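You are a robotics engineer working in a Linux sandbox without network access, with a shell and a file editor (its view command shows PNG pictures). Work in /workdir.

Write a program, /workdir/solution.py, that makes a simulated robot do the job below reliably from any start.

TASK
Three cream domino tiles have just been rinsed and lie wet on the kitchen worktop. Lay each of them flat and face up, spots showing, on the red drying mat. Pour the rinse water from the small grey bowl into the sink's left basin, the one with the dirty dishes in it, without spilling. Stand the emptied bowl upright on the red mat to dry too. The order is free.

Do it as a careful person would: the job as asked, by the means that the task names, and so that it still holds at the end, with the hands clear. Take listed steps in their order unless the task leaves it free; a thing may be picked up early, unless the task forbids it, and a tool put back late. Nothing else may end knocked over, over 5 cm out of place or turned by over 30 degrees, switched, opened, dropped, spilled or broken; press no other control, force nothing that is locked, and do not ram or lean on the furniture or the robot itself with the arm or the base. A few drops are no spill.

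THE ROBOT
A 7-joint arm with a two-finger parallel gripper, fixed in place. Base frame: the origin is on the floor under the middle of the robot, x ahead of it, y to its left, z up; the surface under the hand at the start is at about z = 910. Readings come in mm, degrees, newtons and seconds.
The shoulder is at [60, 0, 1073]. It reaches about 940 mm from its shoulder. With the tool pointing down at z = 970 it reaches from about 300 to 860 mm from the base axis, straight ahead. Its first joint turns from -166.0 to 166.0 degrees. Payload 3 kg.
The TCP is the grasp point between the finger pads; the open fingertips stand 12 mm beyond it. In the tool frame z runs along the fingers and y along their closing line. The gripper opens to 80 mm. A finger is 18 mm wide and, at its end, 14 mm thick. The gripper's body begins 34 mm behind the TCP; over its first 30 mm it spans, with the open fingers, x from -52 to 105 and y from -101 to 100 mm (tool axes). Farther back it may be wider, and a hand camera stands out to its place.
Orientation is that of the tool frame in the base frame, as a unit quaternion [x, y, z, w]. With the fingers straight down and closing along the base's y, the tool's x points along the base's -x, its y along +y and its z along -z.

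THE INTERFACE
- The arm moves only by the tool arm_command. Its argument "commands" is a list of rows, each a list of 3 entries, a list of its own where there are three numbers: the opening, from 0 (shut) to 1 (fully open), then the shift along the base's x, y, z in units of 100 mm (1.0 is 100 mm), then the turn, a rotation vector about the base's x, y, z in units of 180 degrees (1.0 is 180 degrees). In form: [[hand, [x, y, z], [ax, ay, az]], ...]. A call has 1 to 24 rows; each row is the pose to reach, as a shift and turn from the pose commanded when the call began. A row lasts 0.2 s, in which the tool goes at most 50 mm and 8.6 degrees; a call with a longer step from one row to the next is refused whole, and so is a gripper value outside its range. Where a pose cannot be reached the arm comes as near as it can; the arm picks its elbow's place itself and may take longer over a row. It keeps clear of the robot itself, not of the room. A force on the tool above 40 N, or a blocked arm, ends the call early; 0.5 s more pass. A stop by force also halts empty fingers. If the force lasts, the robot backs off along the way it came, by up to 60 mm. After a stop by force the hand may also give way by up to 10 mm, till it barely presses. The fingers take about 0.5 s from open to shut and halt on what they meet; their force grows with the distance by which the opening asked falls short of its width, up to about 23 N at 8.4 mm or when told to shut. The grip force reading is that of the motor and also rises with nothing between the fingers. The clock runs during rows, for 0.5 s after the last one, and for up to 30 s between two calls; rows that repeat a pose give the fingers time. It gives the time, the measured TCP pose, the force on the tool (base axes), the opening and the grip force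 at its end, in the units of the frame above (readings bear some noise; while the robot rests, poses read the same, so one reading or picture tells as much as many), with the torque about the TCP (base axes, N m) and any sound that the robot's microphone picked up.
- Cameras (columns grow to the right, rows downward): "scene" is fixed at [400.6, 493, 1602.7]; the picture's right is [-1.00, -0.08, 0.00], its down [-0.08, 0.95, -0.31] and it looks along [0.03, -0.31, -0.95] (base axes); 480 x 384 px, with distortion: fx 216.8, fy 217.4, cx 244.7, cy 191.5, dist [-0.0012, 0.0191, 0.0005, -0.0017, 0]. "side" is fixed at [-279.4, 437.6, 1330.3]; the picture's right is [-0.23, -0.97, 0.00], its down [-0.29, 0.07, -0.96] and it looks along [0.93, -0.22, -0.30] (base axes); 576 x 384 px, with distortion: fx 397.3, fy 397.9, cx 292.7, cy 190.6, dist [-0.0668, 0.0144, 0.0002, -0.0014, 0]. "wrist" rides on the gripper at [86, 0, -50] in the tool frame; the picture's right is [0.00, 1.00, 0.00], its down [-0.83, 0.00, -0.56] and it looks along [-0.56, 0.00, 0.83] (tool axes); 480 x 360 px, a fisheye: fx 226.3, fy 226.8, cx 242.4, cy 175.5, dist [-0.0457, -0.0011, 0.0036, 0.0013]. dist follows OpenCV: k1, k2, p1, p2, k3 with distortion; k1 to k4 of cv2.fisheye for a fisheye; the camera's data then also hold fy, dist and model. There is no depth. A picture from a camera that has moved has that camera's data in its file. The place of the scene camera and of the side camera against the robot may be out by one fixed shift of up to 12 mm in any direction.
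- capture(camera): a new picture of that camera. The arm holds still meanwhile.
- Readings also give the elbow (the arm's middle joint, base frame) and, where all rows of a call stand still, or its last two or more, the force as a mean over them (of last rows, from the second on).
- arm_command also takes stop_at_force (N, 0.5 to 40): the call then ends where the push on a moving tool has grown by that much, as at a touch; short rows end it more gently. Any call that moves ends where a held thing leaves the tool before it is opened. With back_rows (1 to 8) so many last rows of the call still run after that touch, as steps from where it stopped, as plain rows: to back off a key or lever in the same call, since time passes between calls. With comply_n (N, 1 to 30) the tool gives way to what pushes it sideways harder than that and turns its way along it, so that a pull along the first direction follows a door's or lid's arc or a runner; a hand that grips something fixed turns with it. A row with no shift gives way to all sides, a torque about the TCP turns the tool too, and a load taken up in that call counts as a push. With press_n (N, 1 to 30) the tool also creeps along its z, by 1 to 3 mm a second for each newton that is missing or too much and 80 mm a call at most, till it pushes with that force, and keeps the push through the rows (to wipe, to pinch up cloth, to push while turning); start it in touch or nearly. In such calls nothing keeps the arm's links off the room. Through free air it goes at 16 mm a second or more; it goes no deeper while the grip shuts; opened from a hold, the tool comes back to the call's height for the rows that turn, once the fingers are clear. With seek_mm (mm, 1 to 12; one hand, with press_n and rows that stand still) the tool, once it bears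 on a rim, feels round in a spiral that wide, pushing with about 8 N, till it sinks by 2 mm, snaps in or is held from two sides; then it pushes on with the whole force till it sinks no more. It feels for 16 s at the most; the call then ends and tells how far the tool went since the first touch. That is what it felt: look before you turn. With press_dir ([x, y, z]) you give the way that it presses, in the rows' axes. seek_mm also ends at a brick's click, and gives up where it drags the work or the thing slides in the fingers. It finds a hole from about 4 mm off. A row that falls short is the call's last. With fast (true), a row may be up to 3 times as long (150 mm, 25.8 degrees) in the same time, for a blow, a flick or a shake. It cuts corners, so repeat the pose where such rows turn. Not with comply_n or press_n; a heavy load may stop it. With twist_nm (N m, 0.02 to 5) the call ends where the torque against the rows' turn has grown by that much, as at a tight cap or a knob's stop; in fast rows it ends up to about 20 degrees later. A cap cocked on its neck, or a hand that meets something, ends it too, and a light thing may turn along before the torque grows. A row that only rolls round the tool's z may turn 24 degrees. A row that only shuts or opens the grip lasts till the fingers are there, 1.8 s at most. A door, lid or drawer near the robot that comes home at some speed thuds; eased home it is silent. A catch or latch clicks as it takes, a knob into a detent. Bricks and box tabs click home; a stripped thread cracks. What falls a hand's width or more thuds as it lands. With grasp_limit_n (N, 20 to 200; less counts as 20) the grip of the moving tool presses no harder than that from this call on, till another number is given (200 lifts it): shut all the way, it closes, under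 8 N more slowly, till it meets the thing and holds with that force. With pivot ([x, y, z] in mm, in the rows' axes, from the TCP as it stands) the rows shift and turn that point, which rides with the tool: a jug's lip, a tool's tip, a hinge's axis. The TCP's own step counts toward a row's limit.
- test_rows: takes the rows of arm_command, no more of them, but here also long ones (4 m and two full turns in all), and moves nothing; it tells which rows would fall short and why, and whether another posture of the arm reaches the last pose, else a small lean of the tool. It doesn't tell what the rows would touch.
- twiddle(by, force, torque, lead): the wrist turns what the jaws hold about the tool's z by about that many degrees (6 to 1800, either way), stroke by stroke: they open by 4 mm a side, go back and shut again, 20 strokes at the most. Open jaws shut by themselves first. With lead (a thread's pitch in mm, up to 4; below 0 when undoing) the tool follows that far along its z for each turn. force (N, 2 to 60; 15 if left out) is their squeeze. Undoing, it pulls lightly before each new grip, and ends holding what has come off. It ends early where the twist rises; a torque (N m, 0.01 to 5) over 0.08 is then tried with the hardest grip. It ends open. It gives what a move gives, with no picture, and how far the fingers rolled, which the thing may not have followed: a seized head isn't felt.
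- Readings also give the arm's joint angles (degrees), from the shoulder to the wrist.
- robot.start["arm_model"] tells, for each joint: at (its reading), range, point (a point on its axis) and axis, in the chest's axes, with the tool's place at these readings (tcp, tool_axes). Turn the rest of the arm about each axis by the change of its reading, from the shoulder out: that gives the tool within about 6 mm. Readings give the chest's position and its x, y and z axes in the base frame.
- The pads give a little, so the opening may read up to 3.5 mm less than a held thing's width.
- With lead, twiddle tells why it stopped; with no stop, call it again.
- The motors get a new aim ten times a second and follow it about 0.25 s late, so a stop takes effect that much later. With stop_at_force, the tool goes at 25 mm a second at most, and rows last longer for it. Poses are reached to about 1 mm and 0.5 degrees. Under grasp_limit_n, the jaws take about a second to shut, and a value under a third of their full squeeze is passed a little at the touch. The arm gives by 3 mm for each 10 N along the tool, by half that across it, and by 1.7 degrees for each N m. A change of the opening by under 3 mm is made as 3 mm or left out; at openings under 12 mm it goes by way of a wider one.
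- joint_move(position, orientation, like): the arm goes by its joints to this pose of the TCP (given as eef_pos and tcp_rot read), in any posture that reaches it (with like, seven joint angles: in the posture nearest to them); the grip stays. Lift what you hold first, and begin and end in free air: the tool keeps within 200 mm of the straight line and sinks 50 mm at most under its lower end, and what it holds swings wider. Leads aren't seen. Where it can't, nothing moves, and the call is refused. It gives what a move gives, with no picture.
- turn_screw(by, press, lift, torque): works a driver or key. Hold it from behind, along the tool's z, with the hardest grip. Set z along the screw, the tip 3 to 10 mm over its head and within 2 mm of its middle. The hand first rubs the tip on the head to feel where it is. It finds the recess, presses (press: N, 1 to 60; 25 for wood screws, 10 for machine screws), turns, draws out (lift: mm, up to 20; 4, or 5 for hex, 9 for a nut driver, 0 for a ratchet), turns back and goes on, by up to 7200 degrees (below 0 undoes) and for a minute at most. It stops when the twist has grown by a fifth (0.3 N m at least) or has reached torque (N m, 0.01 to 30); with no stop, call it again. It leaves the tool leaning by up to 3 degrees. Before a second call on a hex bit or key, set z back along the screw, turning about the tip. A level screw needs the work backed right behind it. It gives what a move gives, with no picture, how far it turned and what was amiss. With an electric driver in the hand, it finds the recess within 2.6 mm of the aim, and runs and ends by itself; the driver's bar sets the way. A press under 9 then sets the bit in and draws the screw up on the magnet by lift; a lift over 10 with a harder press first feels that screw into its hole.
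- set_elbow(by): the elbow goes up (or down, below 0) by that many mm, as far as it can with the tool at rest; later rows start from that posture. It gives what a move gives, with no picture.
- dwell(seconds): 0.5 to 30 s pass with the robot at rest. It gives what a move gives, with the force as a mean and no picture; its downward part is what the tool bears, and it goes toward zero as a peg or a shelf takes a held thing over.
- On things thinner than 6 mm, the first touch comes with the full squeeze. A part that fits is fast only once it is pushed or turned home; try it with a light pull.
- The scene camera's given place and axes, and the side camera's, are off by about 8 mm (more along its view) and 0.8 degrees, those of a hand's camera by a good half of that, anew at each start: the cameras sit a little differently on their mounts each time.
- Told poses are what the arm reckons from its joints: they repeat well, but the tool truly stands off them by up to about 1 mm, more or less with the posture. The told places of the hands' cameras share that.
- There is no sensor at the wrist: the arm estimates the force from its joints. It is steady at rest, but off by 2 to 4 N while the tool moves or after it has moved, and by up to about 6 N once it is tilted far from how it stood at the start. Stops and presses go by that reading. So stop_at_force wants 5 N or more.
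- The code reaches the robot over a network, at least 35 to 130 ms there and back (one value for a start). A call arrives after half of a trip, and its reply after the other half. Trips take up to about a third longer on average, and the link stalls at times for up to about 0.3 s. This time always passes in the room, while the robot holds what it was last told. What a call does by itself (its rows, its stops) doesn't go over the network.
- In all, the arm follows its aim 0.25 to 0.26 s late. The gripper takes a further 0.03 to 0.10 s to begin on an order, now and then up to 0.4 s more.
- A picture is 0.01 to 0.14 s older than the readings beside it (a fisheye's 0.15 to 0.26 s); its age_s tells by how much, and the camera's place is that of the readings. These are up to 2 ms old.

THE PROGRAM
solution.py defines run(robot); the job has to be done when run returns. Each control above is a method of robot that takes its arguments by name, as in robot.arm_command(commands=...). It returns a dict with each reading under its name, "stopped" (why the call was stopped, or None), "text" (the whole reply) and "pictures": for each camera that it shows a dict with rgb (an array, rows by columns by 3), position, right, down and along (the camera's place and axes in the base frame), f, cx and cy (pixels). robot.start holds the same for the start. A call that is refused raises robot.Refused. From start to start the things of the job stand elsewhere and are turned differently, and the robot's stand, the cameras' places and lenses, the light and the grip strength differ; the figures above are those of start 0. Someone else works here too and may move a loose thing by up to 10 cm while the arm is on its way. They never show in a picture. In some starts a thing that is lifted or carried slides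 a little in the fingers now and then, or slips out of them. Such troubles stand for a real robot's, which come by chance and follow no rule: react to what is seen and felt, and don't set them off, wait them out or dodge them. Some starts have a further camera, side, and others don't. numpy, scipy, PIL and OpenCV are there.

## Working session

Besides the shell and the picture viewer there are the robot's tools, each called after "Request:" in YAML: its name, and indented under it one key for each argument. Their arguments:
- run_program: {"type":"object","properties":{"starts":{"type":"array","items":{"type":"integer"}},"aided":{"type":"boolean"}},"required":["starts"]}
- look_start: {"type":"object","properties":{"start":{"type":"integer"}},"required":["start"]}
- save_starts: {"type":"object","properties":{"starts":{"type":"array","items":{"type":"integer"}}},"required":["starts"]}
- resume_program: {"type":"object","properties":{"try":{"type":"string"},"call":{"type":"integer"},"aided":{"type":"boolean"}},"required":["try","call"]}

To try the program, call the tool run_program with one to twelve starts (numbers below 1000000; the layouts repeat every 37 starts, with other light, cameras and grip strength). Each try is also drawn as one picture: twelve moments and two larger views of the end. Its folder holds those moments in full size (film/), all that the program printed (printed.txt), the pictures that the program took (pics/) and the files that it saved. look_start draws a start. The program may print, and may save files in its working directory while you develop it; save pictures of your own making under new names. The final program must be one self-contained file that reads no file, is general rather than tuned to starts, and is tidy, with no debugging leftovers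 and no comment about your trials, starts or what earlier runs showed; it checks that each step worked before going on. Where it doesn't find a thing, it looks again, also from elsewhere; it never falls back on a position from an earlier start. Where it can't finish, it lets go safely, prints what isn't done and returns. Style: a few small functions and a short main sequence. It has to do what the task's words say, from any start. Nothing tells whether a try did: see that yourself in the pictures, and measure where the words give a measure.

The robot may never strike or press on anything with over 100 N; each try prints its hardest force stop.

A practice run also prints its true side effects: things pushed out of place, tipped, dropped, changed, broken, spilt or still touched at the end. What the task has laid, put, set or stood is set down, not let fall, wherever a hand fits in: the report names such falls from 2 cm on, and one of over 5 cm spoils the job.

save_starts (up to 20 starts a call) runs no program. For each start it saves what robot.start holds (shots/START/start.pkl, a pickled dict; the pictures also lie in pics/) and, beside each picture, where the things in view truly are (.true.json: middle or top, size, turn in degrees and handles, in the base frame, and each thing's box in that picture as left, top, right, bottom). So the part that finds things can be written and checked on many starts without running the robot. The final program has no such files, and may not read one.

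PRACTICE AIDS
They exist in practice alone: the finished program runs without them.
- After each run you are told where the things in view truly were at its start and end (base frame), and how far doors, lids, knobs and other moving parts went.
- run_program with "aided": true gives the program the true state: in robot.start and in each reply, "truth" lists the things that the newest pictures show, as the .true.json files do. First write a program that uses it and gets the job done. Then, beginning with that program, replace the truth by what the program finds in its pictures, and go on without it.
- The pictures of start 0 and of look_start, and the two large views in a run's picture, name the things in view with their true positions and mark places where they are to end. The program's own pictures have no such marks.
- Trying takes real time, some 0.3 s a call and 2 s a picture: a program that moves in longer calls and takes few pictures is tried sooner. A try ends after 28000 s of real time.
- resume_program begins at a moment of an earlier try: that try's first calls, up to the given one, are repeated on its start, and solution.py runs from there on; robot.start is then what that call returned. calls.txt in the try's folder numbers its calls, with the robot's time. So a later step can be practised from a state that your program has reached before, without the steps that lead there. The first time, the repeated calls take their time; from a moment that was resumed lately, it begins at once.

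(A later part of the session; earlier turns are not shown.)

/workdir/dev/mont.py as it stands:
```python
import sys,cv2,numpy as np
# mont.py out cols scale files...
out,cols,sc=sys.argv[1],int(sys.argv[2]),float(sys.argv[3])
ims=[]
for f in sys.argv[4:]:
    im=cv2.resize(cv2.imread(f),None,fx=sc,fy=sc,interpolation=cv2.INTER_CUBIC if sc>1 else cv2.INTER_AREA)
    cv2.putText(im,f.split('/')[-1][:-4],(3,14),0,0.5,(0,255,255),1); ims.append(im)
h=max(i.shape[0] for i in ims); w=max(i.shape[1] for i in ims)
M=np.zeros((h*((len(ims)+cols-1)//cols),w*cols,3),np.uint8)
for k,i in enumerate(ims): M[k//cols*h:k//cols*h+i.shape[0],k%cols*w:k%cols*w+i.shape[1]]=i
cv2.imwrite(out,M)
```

Request:
run_program:
  starts: [0,1,2,3,4,5]
  aided: true

```text
start 0: the program ran to its end; ended at 97 s after 74 calls; force stops 0; side effects: none; picture: runs/004_start0/film.png
truly, at the start (base frame, mm): domino middle [414.0, 393.0, 914.0], turned 45.0 degrees; drying mat middle [770.0, 300.0, 912.0], turned 180.0 degrees; domino middle [489.0, 505.0, 914.0], turned 180.0 degrees; domino middle [455.0, 644.0, 914.0], turned -167.0 degrees; small bowl middle [445.0, 257.0, 937.0], turned -44.0 degrees; left sink bowl middle [665.0, -80.0, 810.0], turned -90.0 degrees
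truly, at the end (base frame, mm): domino middle [479.0, 335.0, 914.0], turned 47.0 degrees; drying mat middle [770.0, 300.0, 912.0], turned 180.0 degrees; domino middle [660.0, 405.0, 918.0], turned 180.0 degrees; domino middle [715.0, 404.0, 918.0], turned -180.0 degrees; small bowl middle [651.0, 212.0, 941.0], turned -45.0 degrees; left sink bowl middle [665.0, -80.0, 810.0], turned -90.0 degrees; paper towel roll middle [905.0, 575.0, 1059.0], turned 180.0 degrees; paper towel holder middle [905.0, 575.0, 1077.0], turned 180.0 degrees; water bill middle [720.0, 680.0, 911.0], turned -172.0 degrees; disposal switch middle [397.0, 340.0, 767.0], turned to -25.0 degrees (shut -25.0, open 25.0)
truly, parts that move: disposal switch turns from -25 (shut) to 25 (open) degrees: -25 at the start, -25 to -25 on the way, -25 at the end; faucet spout turns from -50 (shut) to 50 (open) degrees: 41 at the start, 41 to 41 on the way, 41 at the end; faucet lever turns from 0 (shut) to 30 (open) degrees: -0 at the start, -0 to -0 on the way, -0 at the end; container cupboard drawer slides from 0 (shut) to 420 (open) mm: 0 at the start, 0 to 0 on the way, 0 at the end; speaker louder key slides from 0 (shut) to 2 (open) mm: -0 at the start, -0 to -0 on the way, -0 at the end
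0.15, 0.06] [660.2 405.1 927.6]
move [ 660.  405. 1030.] -> [ 660.2  404.8 1029.5] rot err 0.2 None F [-0.4, -0.6, -0.1] T [-0.05, -0.08, -0.09] w 40.2 j [50.0, 36.1, -22.5, 75.1, 13.7, 71.2, -62.8] t 79.8
move [ 455.  644. 1030.] -> [ 454.1  644.8 1030.7] rot err 0.3 None F [0.1, 0.1, -0.3] T [-0.03, -0.08, -0.15] w 48.2 j [67.2, 43.7, -14.4, 60.5, 10.0, 77.0, -48.8] t 82.1
TILE MOVED [0. 0. 0.]
move [455. 644. 935.] -> [456.4 642.9 934.9] rot err 0.3 None F [0.9, 0.2, -0.2] T [-0.08, 0.02, -0.11] w 48.2 j [68.5, 47.1, -15.3, 69.3, 12.1, 64.9, -50.3] t 83.3
move [455. 644. 918.] -> [455.3 644.  922.5] rot err 0.1 stopped in row 6: the force on the tool changed by as much as was asked; the commanded pose now lies on the row's line, as far along as the tool got F [-0.1, -0.5, -0.2] T [0.22, -0.03, 0.08] w 48.2 j [68.2, 48.0, -14.7, 69.4, 12.3, 64.1, -50.3] t 85.4
move [455. 644. 924.] -> [455.3 644.3 923.5] rot err 0.0 None F [0.3, -0.1, -1.2] T [0.02, -0.02, 0.03] w 48.2 j [68.2, 48.0, -14.7, 69.3, 12.3, 64.2, -50.3] t 86.1
hand 0 23.2 22.5 [0.2, -0.4, -1.2] [0.05, -0.02, 0.03] [455.3 644.2 923.5]
   rel domino [ 0.4 -0.6  9.5] tilt 0 yaw -167.0 [910.0, 918.0] w 23.2 22.5 [] {}
move [455. 644. 960.] -> [455.1 643.7 959.7] rot err 0.3 None F [-0.3, -0.8, -0.5] T [0.05, 0.05, -0.25] w 23.2 j [67.9, 45.8, -14.6, 67.6, 11.4, 68.0, -49.9] t 88.7
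   rel domino [-0.1 -1.   9.7] tilt 0 yaw -167.0 [946.0, 955.0] w 23.2 22.9 [] {}
move [715. 405. 970.] -> [714.5 405.8 970. ] rot err 0.3 None F [0.2, -0.3, -0.7] T [-0.07, -0.16, 0.01] w 23.2 j [43.1, 50.1, -19.4, 59.6, 15.2, 72.4, -64.1] t 91.6
   rel domino [ 0.8 -0.5  9. ] tilt 0 yaw -180.0 [956.0, 965.0] w 23.2 23.2 [] {}
move [715. 405. 938.] -> [715.  404.2 937.5] rot err 0.4 None F [0.9, -0.3, -0.9] T [-0.05, 0.02, 0.04] w 23.2 j [42.7, 51.3, -18.4, 62.2, 15.5, 68.6, -65.0] t 92.6
move [715. 405. 920.] -> [714.9 404.3 927.3] rot err 0.2 stopped in row 6: the force on the tool changed by as much as was asked; the commanded pose now lies on the row's line, as far along as the tool got F [-0.8, -1.1, 0.1] T [-0.05, 0.15, 0.12] w 23.2 j [42.7, 51.9, -18.2, 62.6, 15.5, 67.6, -64.6] t 94.4
   rel domino [ 0.3 -0.1  9.3] tilt 0 yaw -180.0 [914.0, 922.0] w 23.2 22.9 [] {}
hand 0.5 40.2 0.0 [-0.5, -0.6, -0.5] [-0.07, -0.02, -0.01] [714.8 405.4 927.4]
move [ 715.  405. 1030.] -> [ 714.9  404.4 1029.2] rot err 0.4 None F [0.1, 0.2, -1.0] T [-0.24, -0.02, -0.13] w 40.2 j [41.2, 48.7, -17.8, 52.7, 13.1, 80.2, -62.9] t 96.9

start 1: the program ran to its end; ended at 81 s after 60 calls; force stops 0; side effects: none; picture: runs/004_start1/film.png
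truly, at the start (base frame, mm): domino middle [422.0, 402.0, 914.0], turned 24.0 degrees; drying mat middle [770.0, 300.0, 912.0], turned -180.0 degrees; domino middle [489.0, 505.0, 914.0], turned -180.0 degrees; domino middle [670.0, 544.0, 914.0], turned 79.0 degrees; small bowl middle [428.0, 204.0, 937.0], turned 33.0 degrees; left sink bowl middle [665.0, -80.0, 810.0], turned -90.0 degrees; juice jug middle [150.0, 803.0, 970.0], turned -20.0 degrees
truly, at the end (base frame, mm): domino middle [605.0, 406.0, 918.0], turned 0.0 degrees; drying mat middle [770.0, 300.0, 912.0], turned 180.0 degrees; domino middle [660.0, 405.0, 918.0], turned -180.0 degrees; domino middle [670.0, 544.0, 914.0], turned 79.0 degrees; small bowl middle [653.0, 213.0, 941.0], turned 43.0 degrees; left sink bowl middle [665.0, -80.0, 810.0], turned -90.0 degrees; paper towel roll middle [905.0, 575.0, 1059.0], turned -180.0 degrees; water bill middle [720.0, 680.0, 911.0], turned -172.0 degrees; paper towel holder middle [905.0, 575.0, 1077.0], turned -180.0 degrees
truly, parts that move: faucet spout turns from -50 (shut) to 50 (open) degrees: 41 at the start, 41 to 41 on the way, 41 at the end; faucet lever turns from 0 (shut) to 30 (open) degrees: -0 at the start, -0 to -0 on the way, -0 at the end; container cupboard drawer slides from 0 (shut) to 420 (open) mm: 0 at the start, 0 to 0 on the way, 0 at the end
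1.5] [0.04, -0.08, 0.13] [604.8 405.5 927.1]
move [ 605.  405. 1030.] -> [ 605.   404.5 1029.6] rot err 0.3 None F [0.4, -0.7, -0.6] T [-0.03, 0.09, -0.05] w 40.3 j [70.1, 31.2, -42.0, 89.6, 22.3, 67.6, -66.3] t 65.8
move [ 489.  505. 1030.] -> [ 489.   505.2 1030.4] rot err 0.5 None F [0.1, -1.3, 0.8] T [0.1, -0.17, 0.01] w 48.3 j [83.9, 27.2, -40.7, 94.5, 18.8, 65.0, -51.6] t 67.2
TILE MOVED [0. 0. 0.]
move [489. 505. 935.] -> [489.2 505.6 934.8] rot err 0.3 None F [-2.2, -2.1, 0.9] T [0.17, -0.31, 0.03] w 48.3 j [81.4, 34.0, -37.0, 98.7, 24.2, 55.6, -55.0] t 68.5
move [489. 505. 918.] -> [489.7 504.9 922.2] rot err 0.2 stopped in row 6: the force on the tool changed by as much as was asked; the commanded pose now lies on the row's line, as far along as the tool got F [-1.5, -1.8, 1.4] T [0.16, -0.21, -0.03] w 48.3 j [80.8, 34.8, -36.1, 99.3, 24.6, 54.0, -55.4] t 70.5
move [490. 505. 923.] -> [488.4 505.5 923.2] rot err 0.0 None F [-1.2, -1.7, 0.8] T [0.05, -0.03, 0.03] w 48.3 j [80.9, 34.7, -36.2, 99.4, 24.5, 54.0, -55.2] t 71.3
hand 0 23.2 26.7 [-1.3, -1.6, 1.1] [0.06, -0.04, 0.04] [488.5 505.4 923.2]
   rel domino [ 0.4 -0.5  9.2] tilt 0 yaw -179.0 [910.0, 918.0] w 23.2 26.7 [] {}
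move [489. 505. 960.] -> [489.9 504.5 960. ] rot err 0.4 None F [-1.2, -0.4, 0.6] T [-0.05, -0.23, -0.11] w 23.2 j [81.3, 31.6, -37.2, 98.2, 21.9, 57.7, -53.3] t 74.1
   rel domino [ 0.5 -0.1  9. ] tilt 0 yaw 180.0 [947.0, 955.0] w 23.2 26.7 [] {}
move [660. 405. 970.] -> [659.2 405.5 969.8] rot err 0.2 None F [-0.3, 1.2, -0.8] T [-0.21, 0.06, -0.11] w 23.2 j [60.5, 43.0, -37.0, 78.6, 26.6, 67.2, -69.6] t 76.1
   rel domino [0.5 0.2 8.8] tilt 0 yaw -179.0 [957.0, 965.0] w 23.2 26.8 [] {}
move [660. 405. 938.] -> [660.8 404.5 938.5] rot err 0.2 None F [-1.2, -0.8, -0.5] T [0.03, -0.11, -0.05] w 23.2 j [59.8, 44.9, -35.6, 79.9, 27.3, 63.9, -70.1] t 76.9
move [660. 405. 920.] -> [659.9 405.1 926.9] rot err 0.2 stopped in row 6: the force on the tool changed by as much as was asked; the commanded pose now lies on the row's line, as far along as the tool got F [-1.5, -0.7, 0.5] T [0.0, -0.14, 0.13] w 23.2 j [59.6, 45.5, -35.0, 80.5, 27.4, 62.7, -70.1] t 78.7
   rel domino [ 0.1 -0.1  8.9] tilt 0 yaw -180.0 [914.0, 922.0] w 23.2 27.0 [] {}
hand 0.5 40.3 0.1 [-1.5, -0.7, 0.1] [0.0, -0.16, 0.14] [659.9 405.1 926.9]
move [ 660.  405. 1030.] -> [ 659.9  404.1 1030. ] rot err 0.5 None F [0.2, -1.4, -0.2] T [0.14, 0.1, -0.18] w 40.3 j [59.2, 39.1, -36.0, 75.1, 22.6, 72.6, -66.8] t 81.1

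start 2: the program ran to its end; ended at 96 s after 74 calls; force stops 0; side effects: none; picture: runs/004_start2/film.png
truly, at the start (base frame, mm): domino middle [415.0, 376.0, 914.0], turned 148.0 degrees; drying mat middle [770.0, 300.0, 912.0], turned 180.0 degrees; domino middle [489.0, 505.0, 914.0], turned 180.0 degrees; domino middle [402.0, 655.0, 914.0], turned -37.0 degrees; small bowl middle [440.0, 221.0, 937.0], turned -32.0 degrees; left sink bowl middle [665.0, -80.0, 810.0], turned -90.0 degrees
truly, at the end (base frame, mm): domino middle [440.0, 303.0, 914.0], turned 139.0 degrees; drying mat middle [770.0, 300.0, 912.0], turned 180.0 degrees; domino middle [661.0, 406.0, 918.0], turned -180.0 degrees; domino middle [715.0, 405.0, 918.0], turned 1.0 degrees; small bowl middle [650.0, 214.0, 941.0], turned -38.0 degrees; left sink bowl middle [665.0, -80.0, 810.0], turned -90.0 degrees; paper towel roll middle [905.0, 575.0, 1059.0], turned 180.0 degrees; paper towel holder middle [905.0, 575.0, 1077.0], turned 180.0 degrees; water bill middle [720.0, 680.0, 911.0], turned -172.0 degrees
truly, parts that move: faucet spout turns from -50 (shut) to 50 (open) degrees: 41 at the start, 41 to 41 on the way, 41 at the end; faucet lever turns from 0 (shut) to 30 (open) degrees: -0 at the start, -0 to -0 on the way, -0 at the end; container cupboard drawer slides from 0 (shut) to 420 (open) mm: 0 at the start, 0 to 0 on the way, 0 at the end
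23.2 21.9 [] {}
hand 0.5 40.2 0.0 [0.9, -1.0, 1.5] [0.18, 0.07, -0.01] [660.5 405.5 926.9]
move [ 660.  405. 1030.] -> [ 659.5  404.5 1030.8] rot err 0.1 None F [0.6, 0.4, 1.3] T [0.02, 0.32, -0.07] w 40.2 j [44.5, 34.9, -14.6, 75.4, 8.8, 70.7, -60.5] t 78.3
move [ 402.  655. 1030.] -> [ 402.6  655.2 1029.3] rot err 0.3 None F [1.3, -0.9, 0.8] T [0.16, 0.18, 0.04] w 48.3 j [71.5, 38.8, -13.5, 69.0, 8.5, 73.1, 5.6] t 80.6
TILE MOVED [0. 0. 0.]
move [402. 655. 935.] -> [401.9 655.4 934.8] rot err 0.3 None F [1.1, 1.3, 0.1] T [0.04, 0.12, 0.03] w 48.3 j [72.4, 43.3, -14.1, 75.6, 11.1, 62.5, 3.8] t 82.0
move [402. 655. 918.] -> [401.9 654.9 922.3] rot err 0.3 stopped in row 6: the force on the tool changed by as much as was asked; the commanded pose now lies on the row's line, as far along as the tool got F [0.2, -0.8, 2.5] T [-0.04, 0.11, 0.11] w 48.3 j [72.3, 44.1, -13.7, 76.2, 11.1, 61.2, 3.7] t 83.8
move [402. 655. 923.] -> [402.  655.1 923.1] rot err 0.1 None F [0.4, -0.1, 1.4] T [0.02, -0.03, 0.16] w 48.3 j [72.2, 44.0, -13.7, 76.2, 11.2, 61.3, 3.7] t 84.6
hand 0 23.2 22.7 [0.4, -0.1, 1.4] [0.05, 0.0, 0.14] [402.  655.1 923.1]
   rel domino [ 0.1 -0.1  9.1] tilt 0 yaw -37.0 [910.0, 918.0] w 23.2 22.7 [] {}
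move [402. 655. 960.] -> [401.7 653.7 959.5] rot err 0.2 None F [0.7, -0.3, 0.4] T [0.0, 0.18, 0.04] w 23.2 j [72.4, 41.3, -14.0, 75.2, 10.0, 64.6, 4.3] t 87.1
   rel domino [-0.4 -0.1  8.5] tilt 1 yaw -37.0 [946.0, 955.0] w 23.2 22.2 [] {}
move [715. 405. 970.] -> [714.7 405.8 971.3] rot err 0.4 None F [0.0, 1.3, 0.4] T [-0.28, -0.15, 0.06] w 23.2 j [38.6, 49.2, -11.6, 59.5, 9.1, 72.0, -61.6] t 90.7
   rel domino [-0.2 -0.3  9.3] tilt 0 yaw 0.0 [958.0, 966.0] w 23.2 22.2 [] {}
move [715. 405. 938.] -> [715.2 404.9 936.8] rot err 0.2 None F [-0.1, -1.0, 1.4] T [0.06, 0.19, -0.16] w 23.2 j [38.3, 50.6, -11.0, 61.9, 9.1, 68.1, -62.3] t 91.6
move [715. 405. 920.] -> [715.1 404.9 927.2] rot err 0.2 stopped in row 6: the force on the tool changed by as much as was asked; the commanded pose now lies on the row's line, as far along as the tool got F [0.1, 0.2, 3.2] T [-0.03, 0.01, 0.21] w 23.2 j [38.3, 51.1, -10.7, 62.5, 9.0, 67.1, -62.2] t 93.5
   rel domino [-0.1  0.1  9.2] tilt 0 yaw 1.0 [914.0, 922.0] w 23.2 22.0 [] {}
hand 0.5 40.2 0.1 [0.5, 0.2, 2.3] [0.0, -0.01, 0.22] [715.1 404.9 927.2]
move [ 715.  405. 1030.] -> [ 715.   405.  1029.1] rot err 0.4 None F [1.4, -0.7, 1.4] T [0.13, 0.25, 0.1] w 40.2 j [37.0, 48.5, -10.1, 51.9, 7.9, 80.3, -60.8] t 96.0

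start 3: the program ran to its end; ended at 97 s after 74 calls; force stops 0; side effects: none; picture: runs/004_start3/film.png
truly, at the start (base frame, mm): domino middle [350.0, 397.0, 914.0], turned 72.0 degrees; drying mat middle [720.0, 300.0, 912.0], turned 180.0 degrees; domino middle [439.0, 505.0, 914.0], turned 180.0 degrees; domino middle [510.0, 539.0, 914.0], turned 5.0 degrees; small bowl middle [403.0, 292.0, 937.0], turned 78.0 degrees; left sink bowl middle [615.0, -80.0, 810.0], turned -90.0 degrees
truly, at the end (base frame, mm): domino middle [555.0, 405.0, 918.0], turned -180.0 degrees; drying mat middle [720.0, 300.0, 912.0], turned 180.0 degrees; domino middle [610.0, 405.0, 918.0], turned -180.0 degrees; domino middle [571.0, 537.0, 914.0], turned 6.0 degrees; small bowl middle [602.0, 212.0, 941.0], turned 75.0 degrees; left sink bowl middle [615.0, -80.0, 810.0], turned -90.0 degrees; paper towel roll middle [855.0, 575.0, 1059.0], turned 180.0 degrees; paper towel holder middle [855.0, 575.0, 1077.0], turned 180.0 degrees; water bill middle [670.0, 680.0, 911.0], turned -172.0 degrees; disposal switch middle [347.0, 340.0, 767.0], turned to -25.0 degrees (shut -25.0, open 25.0)
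truly, parts that move: disposal switch turns from -25 (shut) to 25 (open) degrees: -25 at the start, -25 to -25 on the way, -25 at the end; faucet spout turns from -50 (shut) to 50 (open) degrees: 41 at the start, 41 to 41 on the way, 41 at the end; faucet lever turns from 0 (shut) to 30 (open) degrees: -0 at the start, -0 to -0 on the way, -0 at the end; container cupboard drawer slides from 0 (shut) to 420 (open) mm: 0 at the start, 0 to 0 on the way, 0 at the end; speaker louder key slides from 0 (shut) to 2 (open) mm: -0 at the start, -0 to -0 on the way, -0 at the end
 -0.8, -0.1] [0.03, 0.02, 0.1] [610.  405.1 927. ]
move [ 610.  405. 1030.] -> [ 609.6  404.  1030.5] rot err 0.5 None F [-0.6, 0.0, -1.5] T [-0.09, 0.06, -0.1] w 40.2 j [27.2, 26.0, 11.1, 88.9, -5.5, 65.7, -50.9] t 81.7
move [ 510.  539. 1030.] -> [ 510.5  539.5 1029.6] rot err 0.3 None F [0.3, -1.4, -0.2] T [0.15, -0.03, -0.22] w 48.2 j [38.3, 30.7, 15.4, 82.3, -8.7, 68.4, -39.8] t 83.1
TILE MOVED [0. 0. 0.]
move [510. 539. 935.] -> [510.2 539.5 934. ] rot err 0.2 None F [-0.1, -0.7, -0.3] T [-0.14, 0.03, -0.11] w 48.2 j [38.1, 36.0, 14.9, 88.4, -10.1, 57.0, -39.3] t 84.5
move [510. 539. 918.] -> [510.2 538.5 922.1] rot err 0.2 stopped in row 6: the force on the tool changed by as much as was asked; the commanded pose now lies on the row's line, as far along as the tool got F [-1.3, -1.1, 0.4] T [-0.08, -0.13, -0.01] w 48.2 j [38.1, 36.7, 14.8, 89.0, -10.4, 55.6, -39.2] t 86.5
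move [510. 538. 923.] -> [510.2 538.8 923.1] rot err 0.1 None F [-0.6, -0.6, -0.8] T [-0.09, -0.08, 0.01] w 48.2 j [38.1, 36.6, 14.8, 89.0, -10.4, 55.7, -39.2] t 87.3
hand 0 0.0 18.0 [-0.6, -0.7, -0.7] [-0.09, -0.08, 0.02] [510.2 538.8 923.2]
   rel domino [  7.2 -60.4   9. ] tilt 0 yaw 6.0 [910.0, 918.0] w 0.0 18.0 [] {}
move [510. 539. 960.] -> [509.5 538.4 959.6] rot err 0.5 None F [0.7, -0.9, 0.2] T [0.06, 0.1, -0.03] w 0.0 j [38.0, 34.1, 15.2, 87.3, -9.9, 60.1, -38.9] t 89.9
   rel domino [  6.2 -61.3  45.5] tilt 0 yaw 6.0 [910.0, 918.0] w 0.0 17.8 [] {}
move [665. 405. 970.] -> [665.4 406.  970.6] rot err 0.6 None F [-0.5, -0.1, -0.3] T [-0.16, 0.19, -0.16] w 0.0 j [25.2, 38.3, 11.7, 78.2, -7.8, 64.0, -52.7] t 91.8
   rel domino [ 0.8 55.4 52.6] tilt 0 yaw -180.0 [914.0, 922.0] w 0.0 18.0 [] {}
move [665. 405. 938.] -> [664.3 404.7 937.8] rot err 0.5 None F [-0.6, -0.7, -0.1] T [-0.06, -0.02, 0.0] w 0.0 j [25.6, 40.1, 11.1, 80.2, -8.5, 60.4, -51.2] t 92.8
move [665. 405. 920.] -> [665.  404.8 926.2] rot err 0.2 stopped in row 6: the force on the tool changed by as much as was asked; the commanded pose now lies on the row's line, as far along as the tool got F [-1.7, -1.3, 1.8] T [0.16, -0.1, 0.01] w 0.0 j [25.5, 41.1, 11.1, 80.3, -8.8, 59.4, -51.7] t 94.7
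   rel domino [-0.3 55.   8. ] tilt 0 yaw -180.0 [914.0, 922.0] w 0.0 18.0 [] {}
hand 0.5 40.0 0.1 [-1.2, -0.9, 1.2] [0.15, -0.1, 0.0] [665.  404.8 926.3]
move [ 665.  405. 1030.] -> [ 664.9  405.2 1029.7] rot err 0.2 None F [0.0, -0.3, -1.1] T [0.07, -0.06, -0.09] w 40.0 j [25.0, 35.8, 12.4, 73.8, -7.4, 71.1, -52.6] t 97.2

start 4: the program ran to its end; ended at 99 s after 74 calls; force stops 0; side effects: none; picture: runs/004_start4/film.png
truly, at the start (base frame, mm): domino middle [331.0, 439.0, 914.0], turned -1.0 degrees; drying mat middle [720.0, 300.0, 912.0], turned 180.0 degrees; domino middle [439.0, 505.0, 914.0], turned 180.0 degrees; domino middle [352.0, 605.0, 914.0], turned -150.0 degrees; small bowl middle [408.0, 211.0, 937.0], turned 42.0 degrees; left sink bowl middle [615.0, -80.0, 810.0], turned -90.0 degrees; juice jug middle [100.0, 803.0, 970.0], turned -20.0 degrees
truly, at the end (base frame, mm): domino middle [554.0, 405.0, 918.0], turned 0.0 degrees; drying mat middle [720.0, 300.0, 912.0], turned 180.0 degrees; domino middle [610.0, 404.0, 918.0], turned 180.0 degrees; domino middle [664.0, 403.0, 918.0], turned 180.0 degrees; small bowl middle [599.0, 212.0, 941.0], turned 45.0 degrees; left sink bowl middle [615.0, -80.0, 810.0], turned -90.0 degrees; paper towel roll middle [855.0, 575.0, 1059.0], turned 180.0 degrees; paper towel holder middle [855.0, 575.0, 1077.0], turned 180.0 degrees; water bill middle [670.0, 680.0, 911.0], turned -172.0 degrees; disposal switch middle [347.0, 340.0, 767.0], turned to -25.0 degrees (shut -25.0, open 25.0)
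truly, parts that move: disposal switch turns from -25 (shut) to 25 (open) degrees: -25 at the start, -25 to -25 on the way, -25 at the end; faucet spout turns from -50 (shut) to 50 (open) degrees: 41 at the start, 41 to 41 on the way, 41 at the end; faucet lever turns from 0 (shut) to 30 (open) degrees: -0 at the start, -0 to -0 on the way, -0 at the end; container cupboard drawer slides from 0 (shut) to 420 (open) mm: 0 at the start, 0 to 0 on the way, 0 at the end
5 40.0 0.1 [-1.7, 1.4, -1.2] [-0.04, -0.21, 0.14] [609.7 404.6 927.3]
move [ 610.  405. 1030.] -> [ 609.3  405.  1030. ] rot err 0.6 None F [0.9, 0.9, -0.8] T [-0.13, 0.17, 0.09] w 40.0 j [74.2, 34.4, -48.4, 88.4, 26.7, 69.0, -69.1] t 81.0
move [ 352.  605. 1030.] -> [ 353.   604.9 1029.5] rot err 0.1 None F [1.0, -0.3, 0.1] T [0.05, 0.14, 0.06] w 47.9 j [95.8, 28.9, -38.7, 91.6, 19.3, 66.5, -67.2] t 83.2
TILE MOVED [0. 0. 0.]
move [352. 605. 935.] -> [352.3 604.5 935.2] rot err 0.3 None F [1.9, 1.7, 1.2] T [-0.09, 0.16, 0.18] w 47.9 j [94.5, 35.0, -35.9, 96.7, 24.2, 56.2, -70.0] t 84.5
move [352. 605. 918.] -> [351.  605.4 922.7] rot err 0.3 stopped in row 6: the force on the tool changed by as much as was asked; the commanded pose now lies on the row's line, as far along as the tool got F [0.2, 0.3, 1.2] T [-0.13, 0.12, 0.0] w 47.9 j [95.4, 36.5, -36.7, 97.0, 25.3, 55.1, -70.6] t 86.4
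move [351. 605. 924.] -> [350.9 605.3 923.5] rot err 0.1 None F [1.0, 0.8, -0.6] T [-0.02, 0.18, -0.06] w 47.9 j [94.3, 35.8, -35.2, 97.1, 24.0, 54.8, -69.8] t 87.1
hand 0 23.0 45.0 [0.9, 0.5, -0.7] [0.0, 0.18, -0.06] [350.8 605.3 923.4]
   rel domino [1.2 0.5 9.4] tilt 0 yaw -150.0 [910.0, 919.0] w 23.0 45.0 [] {}
move [352. 605. 960.] -> [352.9 604.7 959.9] rot err 0.5 None F [0.7, 0.2, 0.4] T [-0.12, 0.09, -0.13] w 23.0 j [94.1, 32.7, -35.6, 95.9, 21.9, 58.5, -69.3] t 89.9
   rel domino [1.5 0.8 8.9] tilt 1 yaw -150.0 [946.0, 955.0] w 23.0 44.6 [] {}
move [665. 405. 970.] -> [664.5 405.9 970.3] rot err 0.2 None F [-1.0, -1.8, -0.8] T [0.2, -0.11, 0.05] w 23.0 j [62.3, 45.4, -41.0, 76.8, 30.1, 68.9, -71.0] t 93.1
   rel domino [1.9 0.5 9.3] tilt 1 yaw 180.0 [957.0, 965.0] w 23.0 44.6 [] {}
move [665. 405. 938.] -> [665.8 404.7 938.5] rot err 0.5 None F [0.1, 0.5, 1.2] T [-0.03, 0.02, 0.07] w 23.0 j [62.9, 47.9, -41.4, 78.3, 32.5, 65.9, -71.8] t 93.9
move [665. 405. 920.] -> [664.7 404.2 927.7] rot err 0.2 stopped in row 7: the force on the tool changed by as much as was asked; the commanded pose now lies on the row's line, as far along as the tool got F [0.7, 0.9, -0.6] T [-0.17, 0.16, -0.07] w 23.0 j [62.6, 48.3, -40.7, 78.9, 32.4, 64.7, -72.4] t 95.9
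   rel domino [1.2 0.7 9.7] tilt 0 yaw 180.0 [914.0, 922.0] w 23.0 45.1 [] {}
hand 0.5 40.0 0.0 [1.1, 1.1, -1.6] [-0.13, 0.17, -0.05] [664.7 404.1 927.7]
move [ 665.  405. 1030.] -> [ 664.7  405.6 1029.5] rot err 0.3 None F [1.7, 1.4, -1.0] T [-0.11, 0.08, -0.07] w 40.0 j [62.7, 42.8, -43.5, 72.7, 29.1, 75.1, -70.1] t 98.5

start 5: the program ran to its end; ended at 103 s after 74 calls; force stops 1, the hardest at 40 N; side effects: none; picture: runs/004_start5/film.png
truly, at the start (base frame, mm): domino middle [468.0, 483.0, 914.0], turned 124.0 degrees; drying mat middle [720.0, 350.0, 912.0], turned -180.0 degrees; domino middle [439.0, 555.0, 914.0], turned -180.0 degrees; domino middle [487.0, 650.0, 914.0], turned -142.0 degrees; small bowl middle [406.0, 313.0, 937.0], turned 81.0 degrees; left sink bowl middle [615.0, -30.0, 810.0], turned -90.0 degrees; faucet spout middle [740.0, -317.0, 1191.0], turned to 41.0 degrees (shut -50.0, open 50.0)
truly, at the end (base frame, mm): domino middle [555.0, 456.0, 918.0], turned -180.0 degrees; drying mat middle [720.0, 350.0, 912.0], turned 180.0 degrees; domino middle [610.0, 455.0, 918.0], turned -180.0 degrees; domino middle [665.0, 454.0, 918.0], turned -180.0 degrees; small bowl middle [603.0, 263.0, 941.0], turned 76.0 degrees; left sink bowl middle [615.0, -30.0, 810.0], turned -90.0 degrees; paper towel roll middle [855.0, 625.0, 1059.0], turned -180.0 degrees; paper towel holder middle [855.0, 625.0, 1077.0], turned -180.0 degrees; water bill middle [670.0, 730.0, 911.0], turned -172.0 degrees
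truly, parts that move: faucet spout turns from -50 (shut) to 50 (open) degrees: 41 at the start, 41 to 41 on the way, 41 at the end; faucet lever turns from 0 (shut) to 30 (open) degrees: -0 at the start, -0 to -0 on the way, -0 at the end; container cupboard drawer slides from 0 (shut) to 420 (open) mm: 0 at the start, 0 to 0 on the way, 0 at the end
.2 [-0.9, 1.1, 0.7] [-0.1, 0.1, 0.07] [609.9 455.3 927.6]
move [ 610.  455. 1030.] -> [ 609.8  454.8 1029.5] rot err 0.5 None F [-0.6, 0.2, -0.9] T [0.15, 0.0, -0.09] w 40.3 j [21.2, 34.5, 25.0, 78.4, -14.6, 70.5, -42.5] t 84.4
move [ 487.  650. 1030.] -> [ 488.6  649.8 1030.5] rot err 0.4 None F [0.7, 1.9, -1.6] T [-0.03, 0.13, 0.02] w 48.1 j [43.3, 54.4, 29.6, 45.4, -23.4, 84.4, -64.0] t 87.2
TILE MOVED [0. 0. 0.]
move [487. 650. 935.] -> [486.8 649.9 935.2] rot err 0.3 None F [0.7, 2.4, -1.3] T [-0.28, 0.2, 0.02] w 48.1 j [41.1, 55.8, 28.5, 57.5, -24.7, 71.8, -62.2] t 88.7
move [487. 650. 918.] -> [487.  649.9 922.8] rot err 0.2 stopped in row 6: the force on the tool changed by as much as was asked; the commanded pose now lies on the row's line, as far along as the tool got F [0.4, 0.4, 0.0] T [0.07, 0.09, 0.08] w 48.1 j [41.1, 56.6, 28.1, 58.0, -24.8, 70.6, -61.6] t 90.8
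move [487. 650. 924.] -> [485.8 651.  924. ] rot err 0.2 None F [0.3, 1.2, -1.3] T [0.02, 0.22, 0.04] w 48.1 j [41.3, 56.5, 28.1, 57.9, -24.8, 70.7, -61.5] t 92.4
hand 0 23.2 31.1 [0.2, 1.2, -1.4] [0.02, 0.22, 0.03] [486.  650.9 923.9]
   rel domino [ 1.3 -0.2  9.9] tilt 0 yaw -142.0 [910.0, 918.0] w 23.2 31.1 [] {}
move [487. 650. 960.] -> [486.2 649.4 959.5] rot err 0.5 None F [1.0, 1.0, -2.0] T [0.01, 0.15, -0.07] w 23.2 j [41.3, 54.9, 28.8, 55.5, -23.8, 74.8, -62.8] t 95.1
   rel domino [ 0.8 -0.4  9.5] tilt 0 yaw -142.0 [946.0, 954.0] w 23.2 30.9 [] {}
move [665. 455. 970.] -> [665.7 455.  969.7] rot err 0.3 None F [-0.1, 1.1, -2.4] T [-0.16, 0.09, 0.1] w 23.2 j [23.6, 46.8, 21.1, 66.0, -16.5, 70.0, -45.6] t 97.5
   rel domino [ 2.  -0.3  9.7] tilt 0 yaw 180.0 [956.0, 964.0] w 23.2 31.1 [] {}
move [665. 455. 938.] -> [665.2 454.9 939.2] rot err 0.3 None F [0.4, 2.8, -0.5] T [-0.11, 0.08, 0.02] w 23.2 j [23.3, 48.3, 21.0, 68.0, -16.6, 66.5, -45.5] t 98.5
move [665. 455. 920.] -> [665.4 454.7 927.8] rot err 0.2 stopped in row 7: the force on the tool changed by as much as was asked; the commanded pose now lies on the row's line, as far along as the tool got F [0.0, 1.1, -0.5] T [-0.03, 0.11, -0.01] w 23.2 j [23.5, 49.1, 20.6, 68.2, -17.0, 65.7, -45.5] t 100.5
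   rel domino [0.7 0.4 9.8] tilt 0 yaw -180.0 [914.0, 922.0] w 23.2 31.2 [] {}
hand 0.5 40.3 0.1 [0.2, 1.3, -1.0] [-0.05, 0.11, -0.01] [665.4 454.7 927.8]
move [ 665.  455. 1030.] -> [ 664.2  455.7 1029.8] rot err 0.2 None F [-0.5, 2.9, -3.3] T [-0.18, 0.12, -0.11] w 40.3 j [24.3, 44.9, 21.5, 60.2, -15.4, 77.5, -46.7] t 103.2
```

```bash
cd /workdir/runs; for d in $(ls -d * | tail -6); do echo "=== $d"; grep -E "rel |MOVED|stopped.*(left|limit|held|block)" $d/printed.txt | sed 's/small bowl/B/; s/\[\] {}//; s/yaw [^ ]* //' | cut -c1-200 | awk '{k=$0; sub(/ w .*/,"",k); if(k!=p) print; p=k}' | head -32; done
```

```text
=== 004_start0
BOWL MOVED [0. 0. 0.]
   rel B [-0.5 49.6 22.9] tilt 0 [910.0, 963.0] w 32.0 0.0 
   rel B [-1.6 47.3 22.8] tilt 0 [910.0, 963.0] w 4.2 23.2 
   rel B [-1.6 46.  24.9] tilt 2 [919.0, 978.0] w 4.2 22.9 
   rel B [-1.2 45.7 24.8] tilt 2 [966.0, 1023.0] w 4.2 22.9 
   rel B [-1.  46.4 24.9] tilt 2 [965.0, 1024.0] w 4.2 22.8 
   rel B [-1.6 45.9 24.7] tilt 2 [965.0, 1023.0] w 4.2 22.6 
   rel B [-1.  46.4 24.5] tilt 2 [965.0, 1023.0] w 4.2 23.3 
   rel B [-1.4 45.9 25. ] tilt 2 [965.0, 1024.0] w 4.2 22.6 
   rel B [-1.  46.2 24.5] tilt 2 [965.0, 1023.0] w 4.2 23.0 
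   rel B [-0.6 46.1 25.2] tilt 22 [942.0, 1053.0] w 4.2 22.9 
   rel B [-0.8 46.1 25. ] tilt 42 [925.0, 1077.0] w 4.2 23.0 
   rel B [-0.4 47.4 25. ] tilt 60 [915.0, 1089.0] w 3.8 23.0 
   rel B [-0.9 47.5 25.6] tilt 80 [919.0, 1095.0] w 3.8 22.5 
   rel B [-1.  47.3 25. ] tilt 100 [930.0, 1106.0] w 3.8 23.3 
   rel B [-1.  47.7 24.7] tilt 70 [912.0, 1090.0] w 3.8 23.7 
   rel B [-1.  47.1 25.2] tilt 35 [930.0, 1070.0] w 3.8 23.4 
   rel B [-0.6 47.3 25.5] tilt 0 [966.0, 1020.0] w 3.8 22.5 
   rel B [-1.6 47.  25.2] tilt 0 [967.0, 1021.0] w 3.8 22.8 
   rel B [-1.  46.8 24.3] tilt 0 [914.0, 967.0] w 3.8 22.8 
TILE MOVED [0. 0. 0.]
   rel domino [86.9 -5.2  9.4] tilt 0 [910.0, 918.0] w 0.0 18.1 
   rel domino [87.4 -5.1 46.2] tilt 0 [910.0, 918.0] w 0.0 17.9 
   rel domino [ 71.5 126.2  55.8] tilt 0 [910.0, 918.0] w 0.0 18.2 
   rel domino [ 69.5 126.   11.9] tilt 0 [910.0, 918.0] w 0.0 18.4 
TILE MOVED [0. 0. 0.]
   rel domino [ 0.3 -0.6  9.5] tilt 0 [910.0, 918.0] w 23.2 22.9 
   rel domino [ 0.1 -0.7  8.8] tilt 0 [946.0, 955.0] w 23.2 23.5 
   rel domino [ 0.8 -0.8  9.4] tilt 1 [957.0, 965.0] w 23.2 23.1 
   rel domino [0.1 0.1 9.6] tilt 0 [914.0, 922.0] w 23.2 23.4 
TILE MOVED [0. 0. 0.]
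   rel domino [ 0.4 -0.6  9.5] tilt 0 [910.0, 918.0] w 23.2 22.5 
=== 004_start1
BOWL MOVED [0. 0. 0.]
   rel B [-0.2 50.  22.2] tilt 0 [910.0, 963.0] w 32.1 0.0 
   rel B [ 0.9 48.  23. ] tilt 0 [910.0, 963.0] w 6.5 26.5 
   rel B [ 0.8 47.5 24.7] tilt 3 [918.0, 978.0] w 6.5 26.8 
   rel B [ 1.4 48.2 24.9] tilt 1 [968.0, 1022.0] w 6.3 26.3 
   rel B [ 0.9 48.  25.6] tilt 1 [966.0, 1023.0] w 5.9 26.9 
   rel B [ 1.2 47.9 25.4] tilt 1 [965.0, 1021.0] w 5.9 27.2 
   rel B [ 1.3 47.7 26.9] tilt 4 [961.0, 1026.0] w 4.9 26.9 
   rel B [ 1.3 48.5 26.5] tilt 4 [960.0, 1025.0] w 4.9 26.8 
   rel B [ 1.3 48.2 27.4] tilt 4 [960.0, 1024.0] w 4.9 26.6 
   rel B [ 1.4 47.5 27.5] tilt 21 [942.0, 1049.0] w 4.9 27.2 
   rel B [ 1.6 47.7 27. ] tilt 40 [923.0, 1072.0] w 4.0 27.1 
   rel B [ 1.4 47.8 27.4] tilt 60 [914.0, 1086.0] w 4.0 27.0 
   rel B [ 1.7 47.6 27.4] tilt 80 [919.0, 1095.0] w 4.0 27.1 
   rel B [ 0.9 48.5 26.7] tilt 100 [929.0, 1106.0] w 3.8 27.3 
   rel B [ 1.6 47.5 27.4] tilt 70 [910.0, 1087.0] w 3.8 26.9 
   rel B [ 0.6 47.6 27.5] tilt 36 [927.0, 1067.0] w 3.8 27.0 
   rel B [ 1.3 47.4 27.4] tilt 7 [955.0, 1029.0] w 3.8 27.4 
   rel B [ 1.5 47.8 27.7] tilt 7 [955.0, 1028.0] w 3.8 26.7 
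   rel B [ 1.1 48.  27.2] tilt 7 [908.0, 980.0] w 3.8 27.3 
TILE MOVED [0. 0. 0.]
   rel domino [-0.2  0.2  9.2] tilt 0 [910.0, 918.0] w 23.2 27.1 
   rel domino [-0.3 -0.5  8.8] tilt 0 [947.0, 955.0] w 23.2 27.1 
   rel domino [-0.1  0.1  9.5] tilt 0 [956.0, 965.0] w 23.2 26.2 
   rel domino [-0.5 -0.2  9.1] tilt 0 [914.0, 922.0] w 23.2 26.6 
TILE MOVED [0. 0. 0.]
   rel domino [ 0.4 -0.5  9.2] tilt 0 [910.0, 918.0] w 23.2 26.7 
   rel domino [ 0.5 -0.1  9. ] tilt 0 [947.0, 955.0] w 23.2 26.7 
   rel domino [0.5 0.2 8.8] tilt 0 [957.0, 965.0] w 23.2 26.8 
   rel domino [ 0.1 -0.1  8.9] tilt 0 [914.0, 922.0] w 23.2 27.0 
=== 004_start2
BOWL MOVED [0. 0. 0.]
   rel B [-0.3 49.8 22.2] tilt 0 [910.0, 963.0] w 32.2 0.1 
   rel B [-0.2 47.7 22.5] tilt 0 [910.0, 964.0] w 6.9 22.4 
   rel B [-0.9 47.2 25. ] tilt 3 [917.0, 979.0] w 6.7 22.4 
   rel B [-0.9 46.4 25.3] tilt 3 [963.0, 1025.0] w 6.7 21.7 
   rel B [-0.7 47.  24.7] tilt 3 [962.0, 1025.0] w 6.7 22.1 
   rel B [-0.9 47.2 24.6] tilt 3 [963.0, 1026.0] w 6.7 21.9 
   rel B [-1.4 47.4 25. ] tilt 3 [963.0, 1025.0] w 6.7 21.7 
   rel B [-1.1 46.6 25.3] tilt 3 [964.0, 1025.0] w 6.7 21.9 
   rel B [-1.6 47.4 24.9] tilt 3 [962.0, 1025.0] w 6.7 21.8 
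   rel B [-0.8 47.2 25.2] tilt 23 [940.0, 1054.0] w 6.7 22.4 
   rel B [-1.3 46.4 25. ] tilt 43 [925.0, 1077.0] w 6.7 22.1 
   rel B [-1.3 46.6 25.4] tilt 63 [916.0, 1088.0] w 6.7 21.9 
   rel B [-1.1 46.8 25.5] tilt 83 [923.0, 1094.0] w 6.7 22.1 
   rel B [-1.4 46.7 24.6] tilt 102 [932.0, 1106.0] w 6.7 22.2 
   rel B [-1.1 47.2 25. ] tilt 73 [914.0, 1088.0] w 6.7 22.1 
   rel B [-1.1 47.9 25.5] tilt 36 [929.0, 1069.0] w 6.0 22.1 
   rel B [-0.4 47.5 25.7] tilt 1 [965.0, 1021.0] w 6.0 22.4 
   rel B [-1.1 48.2 27.5] tilt 4 [960.0, 1024.0] w 5.3 22.1 
   rel B [-1.  47.8 27.5] tilt 3 [911.0, 974.0] w 5.3 22.3 
TILE MOVED [0. 0. 0.]
   rel domino [ 49.2 -59.2   9.4] tilt 0 [910.0, 918.0] w 0.0 16.6 
   rel domino [ 47.8 -60.2  45.8] tilt 0 [910.0, 918.0] w 0.0 16.9 
   rel domino [-99.8 115.9  56.4] tilt 0 [910.0, 918.0] w 0.0 17.2 
   rel domino [-100.1  115.8   11.6] tilt 0 [910.0, 918.0] w 0.0 16.8 
TILE MOVED [0. 0. 0.]
   rel domino [-0.7 -0.   9. ] tilt 0 [910.0, 918.0] w 23.2 21.4 
   rel domino [-0.9 -0.   8.5] tilt 0 [947.0, 955.0] w 23.2 22.0 
   rel domino [-0.7  0.1  8.9] tilt 0 [957.0, 965.0] w 23.2 22.1 
   rel domino [-0.5 -0.5  8.9] tilt 0 [914.0, 922.0] w 23.2 21.9 
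TILE MOVED [0. 0. 0.]
   rel domino [ 0.1 -0.1  9.1] tilt 0 [910.0, 918.0] w 23.2 22.7 
=== 004_start3
BOWL MOVED [0. 0. 0.]
   rel B [-0.2 50.1 22.9] tilt 0 [910.0, 963.0] w 32.0 0.0 
   rel B [-2.3 47.4 23.6] tilt 1 [910.0, 964.0] w 4.2 22.8 
   rel B [-2.2 46.6 24.5] tilt 2 [920.0, 978.0] w 4.0 22.9 
   rel B [-2.  46.9 24.2] tilt 2 [965.0, 1022.0] w 4.0 23.3 
   rel B [-2.  47.3 24.9] tilt 2 [965.0, 1023.0] w 4.0 22.9 
   rel B [-2.5 46.4 24.4] tilt 2 [965.0, 1023.0] w 4.0 22.6 
   rel B [-1.8 47.5 24.7] tilt 2 [965.0, 1022.0] w 4.0 23.3 
   rel B [-2.6 47.3 25.1] tilt 2 [966.0, 1023.0] w 4.0 22.8 
   rel B [-1.7 47.2 24. ] tilt 2 [966.0, 1023.0] w 4.0 22.4 
   rel B [-2.  46.6 24.3] tilt 21 [947.0, 1048.0] w 4.0 23.1 
   rel B [-2.  46.8 24.5] tilt 41 [933.0, 1069.0] w 4.0 23.2 
   rel B [-2.5 47.2 24.5] tilt 61 [926.0, 1079.0] w 4.0 23.3 
   rel B [-2.3 47.  23.8] tilt 81 [932.0, 1086.0] w 4.0 22.9 
   rel B [-2.  47.4 24.1] tilt 101 [942.0, 1096.0] w 4.0 23.5 
   rel B [-2.  46.5 24.4] tilt 71 [923.0, 1078.0] w 4.0 23.7 
   rel B [-2.7 47.1 25. ] tilt 35 [936.0, 1064.0] w 3.8 23.1 
   rel B [-2.7 47.5 24.3] tilt 0 [967.0, 1022.0] w 3.8 23.0 
   rel B [-2.9 47.3 23.9] tilt 1 [968.0, 1022.0] w 3.8 23.1 
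   rel B [-2.1 47.  24. ] tilt 0 [914.0, 967.0] w 3.8 22.9 
TILE MOVED [0. 0. 0.]
   rel domino [ 0.1 -0.3  9.1] tilt 0 [910.0, 918.0] w 23.2 22.9 
   rel domino [-0.3 -0.1  8.5] tilt 0 [948.0, 956.0] w 23.2 22.8 
   rel domino [-0.3 -0.5  8.3] tilt 0 [957.0, 965.0] w 23.2 23.0 
   rel domino [ 0.  -0.3  8.6] tilt 0 [914.0, 922.0] w 23.2 23.6 
TILE MOVED [0. 0. 0.]
   rel domino [-0.3  0.1  9.3] tilt 0 [910.0, 918.0] w 23.2 22.9 
   rel domino [-0.2 -0.6  8.8] tilt 0 [947.0, 955.0] w 23.2 22.7 
   rel domino [0.3 0.1 8.9] tilt 0 [957.0, 965.0] w 23.2 22.9 
   rel domino [ 0.1 -0.   9. ] tilt 0 [914.0, 922.0] w 23.2 23.0 
TILE MOVED [0. 0. 0.]
   rel domino [  7.2 -60.4   9. ] tilt 0 [910.0, 918.0] w 0.0 18.0 
=== 004_start4
BOWL MOVED [0. 0. 0.]
   rel B [-0.6 49.7 23.3] tilt 0 [910.0, 963.0] w 31.7 0.1 
   rel B [ 2.3 47.2 23.7] tilt 1 [909.0, 964.0] w 4.0 45.3 
   rel B [ 2.2 47.7 24.1] tilt 2 [920.0, 978.0] w 4.0 44.9 
   rel B [ 1.9 47.3 25.1] tilt 2 [966.0, 1023.0] w 4.0 44.9 
   rel B [ 1.7 47.5 24.2] tilt 2 [966.0, 1023.0] w 4.0 44.9 
   rel B [ 2.  47.  24.7] tilt 2 [965.0, 1023.0] w 4.0 44.4 
   rel B [ 1.7 47.4 24.8] tilt 2 [966.0, 1024.0] w 4.0 44.4 
   rel B [ 1.7 46.6 24.4] tilt 2 [965.0, 1023.0] w 4.0 44.8 
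   rel B [ 2.2 46.8 24.2] tilt 2 [966.0, 1023.0] w 4.0 44.4 
   rel B [ 2.3 47.1 24.2] tilt 21 [942.0, 1053.0] w 4.0 45.6 
   rel B [ 1.9 46.6 24. ] tilt 41 [925.0, 1076.0] w 4.0 45.0 
   rel B [ 1.9 47.2 23.8] tilt 61 [916.0, 1090.0] w 4.0 44.8 
   rel B [ 1.9 46.8 23.9] tilt 81 [921.0, 1097.0] w 4.0 45.1 
   rel B [ 1.4 46.6 23.7] tilt 101 [930.0, 1107.0] w 4.0 45.0 
   rel B [ 2.1 47.1 23.2] tilt 71 [913.0, 1090.0] w 4.0 45.0 
   rel B [ 2.2 47.7 24.5] tilt 37 [929.0, 1072.0] w 4.0 44.9 
   rel B [ 2.3 47.4 23.8] tilt 1 [967.0, 1023.0] w 4.0 44.5 
   rel B [ 1.8 47.8 23.9] tilt 1 [967.0, 1023.0] w 4.0 44.8 
   rel B [ 2.4 47.6 24.7] tilt 2 [913.0, 970.0] w 4.0 44.8 
TILE MOVED [0. 0. 0.]
   rel domino [ 0.7 -0.3  9.3] tilt 0 [910.0, 918.0] w 23.0 45.6 
   rel domino [1.1 0.5 8.9] tilt 1 [947.0, 955.0] w 23.0 45.5 
   rel domino [0.5 0.5 8.9] tilt 0 [957.0, 965.0] w 23.0 45.1 
   rel domino [ 1.  -0.2  9.3] tilt 0 [914.0, 922.0] w 23.0 44.7 
TILE MOVED [0. 0. 0.]
   rel domino [0.1 0.1 9.8] tilt 0 [910.0, 918.0] w 23.0 44.7 
   rel domino [0.  0.7 8.9] tilt 0 [946.0, 955.0] w 23.0 44.9 
   rel domino [ 0.5 -0.1  9.4] tilt 0 [956.0, 964.0] w 23.0 44.9 
   rel domino [ 0.6 -0.3  9.3] tilt 0 [914.0, 922.0] w 23.0 44.5 
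TILE MOVED [0. 0. 0.]
   rel domino [1.2 0.5 9.4] tilt 0 [910.0, 919.0] w 23.0 45.0 
=== 004_start5
BOWL MOVED [0. 0. 0.]
   rel B [-0.2 48.7 22.2] tilt 0 [910.0, 963.0] w 32.2 0.1 
   rel B [-3.1 47.2 22.9] tilt 0 [910.0, 964.0] w 5.2 30.8 
   rel B [-3.7 46.6 25.5] tilt 4 [917.0, 978.0] w 4.9 30.9 
   rel B [-4.  46.6 25.6] tilt 3 [964.0, 1024.0] w 4.9 31.1 
   rel B [-4.3 46.1 25.7] tilt 3 [964.0, 1024.0] w 4.9 31.0 
   rel B [-3.6 47.  25.5] tilt 3 [964.0, 1024.0] w 4.9 30.6 
   rel B [-3.8 46.5 26.2] tilt 3 [964.0, 1023.0] w 4.9 30.7 
   rel B [-3.5 45.9 26. ] tilt 3 [963.0, 1024.0] w 4.9 30.7 
   rel B [-3.6 46.  26.1] tilt 3 [963.0, 1023.0] w 4.9 30.9 
   rel B [-4.5 45.7 25.8] tilt 23 [944.0, 1048.0] w 4.9 31.0 
   rel B [-3.6 46.2 25.9] tilt 43 [932.0, 1068.0] w 4.9 31.3 
   rel B [-3.6 46.9 25.5] tilt 63 [926.0, 1078.0] w 4.9 31.2 
   rel B [-3.8 46.9 25.4] tilt 83 [933.0, 1083.0] w 4.9 31.0 
   rel B [-4.3 46.4 25.6] tilt 102 [943.0, 1095.0] w 4.9 31.0 
   rel B [-4.1 46.4 25.5] tilt 73 [926.0, 1078.0] w 4.9 30.7 
   rel B [-3.5 46.8 25.4] tilt 36 [936.0, 1062.0] w 4.1 31.4 
   rel B [-3.3 46.8 25.5] tilt 2 [964.0, 1023.0] w 4.1 31.2 
   rel B [-4.3 46.7 25.6] tilt 2 [964.0, 1023.0] w 4.1 31.3 
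   rel B [-3.8 47.2 24.8] tilt 2 [912.0, 971.0] w 4.1 30.9 
TILE MOVED [0. 0. 0.]
move [468. 483. 918.] -> [467.4 483.3 923. ] rot err 0.2 stopped in row 6: the force on the tool passed its limit at 40 N (the readings are from after the stop); the commanded pose is now the measured
   rel domino [-0.3 -0.5  9.9] tilt 0 [910.0, 918.0] w 23.2 31.2 
   rel domino [-0.1  0.1  9.9] tilt 0 [946.0, 954.0] w 23.2 30.9 
   rel domino [ 0.2 -0.1  9.6] tilt 0 [957.0, 965.0] w 23.2 31.0 
   rel domino [ 0.3 -0.1  9.9] tilt 0 [914.0, 922.0] w 23.2 31.4 
TILE MOVED [0. 0. 0.]
   rel domino [-0.   0.2  9.6] tilt 0 [910.0, 918.0] w 23.2 31.1 
   rel domino [-0.5 -0.   9.5] tilt 0 [946.0, 954.0] w 23.2 31.0 
   rel domino [0.5 0.3 9.8] tilt 1 [957.0, 965.0] w 23.2 31.0 
   rel domino [ 0.3 -0.1  9.6] tilt 0 [914.0, 922.0] w 23.2 30.3 
TILE MOVED [0. 0. 0.]
```

```bash
cd /workdir/dev; python3 mont.py /tmp/a.png 2 1.6 ../shots/4/pics/000_scene.png ../shots/2/pics/000_scene.png ../shots/9/pics/000_side.png ../shots/14/pics/000_side.png
```

```text
(no output)
```

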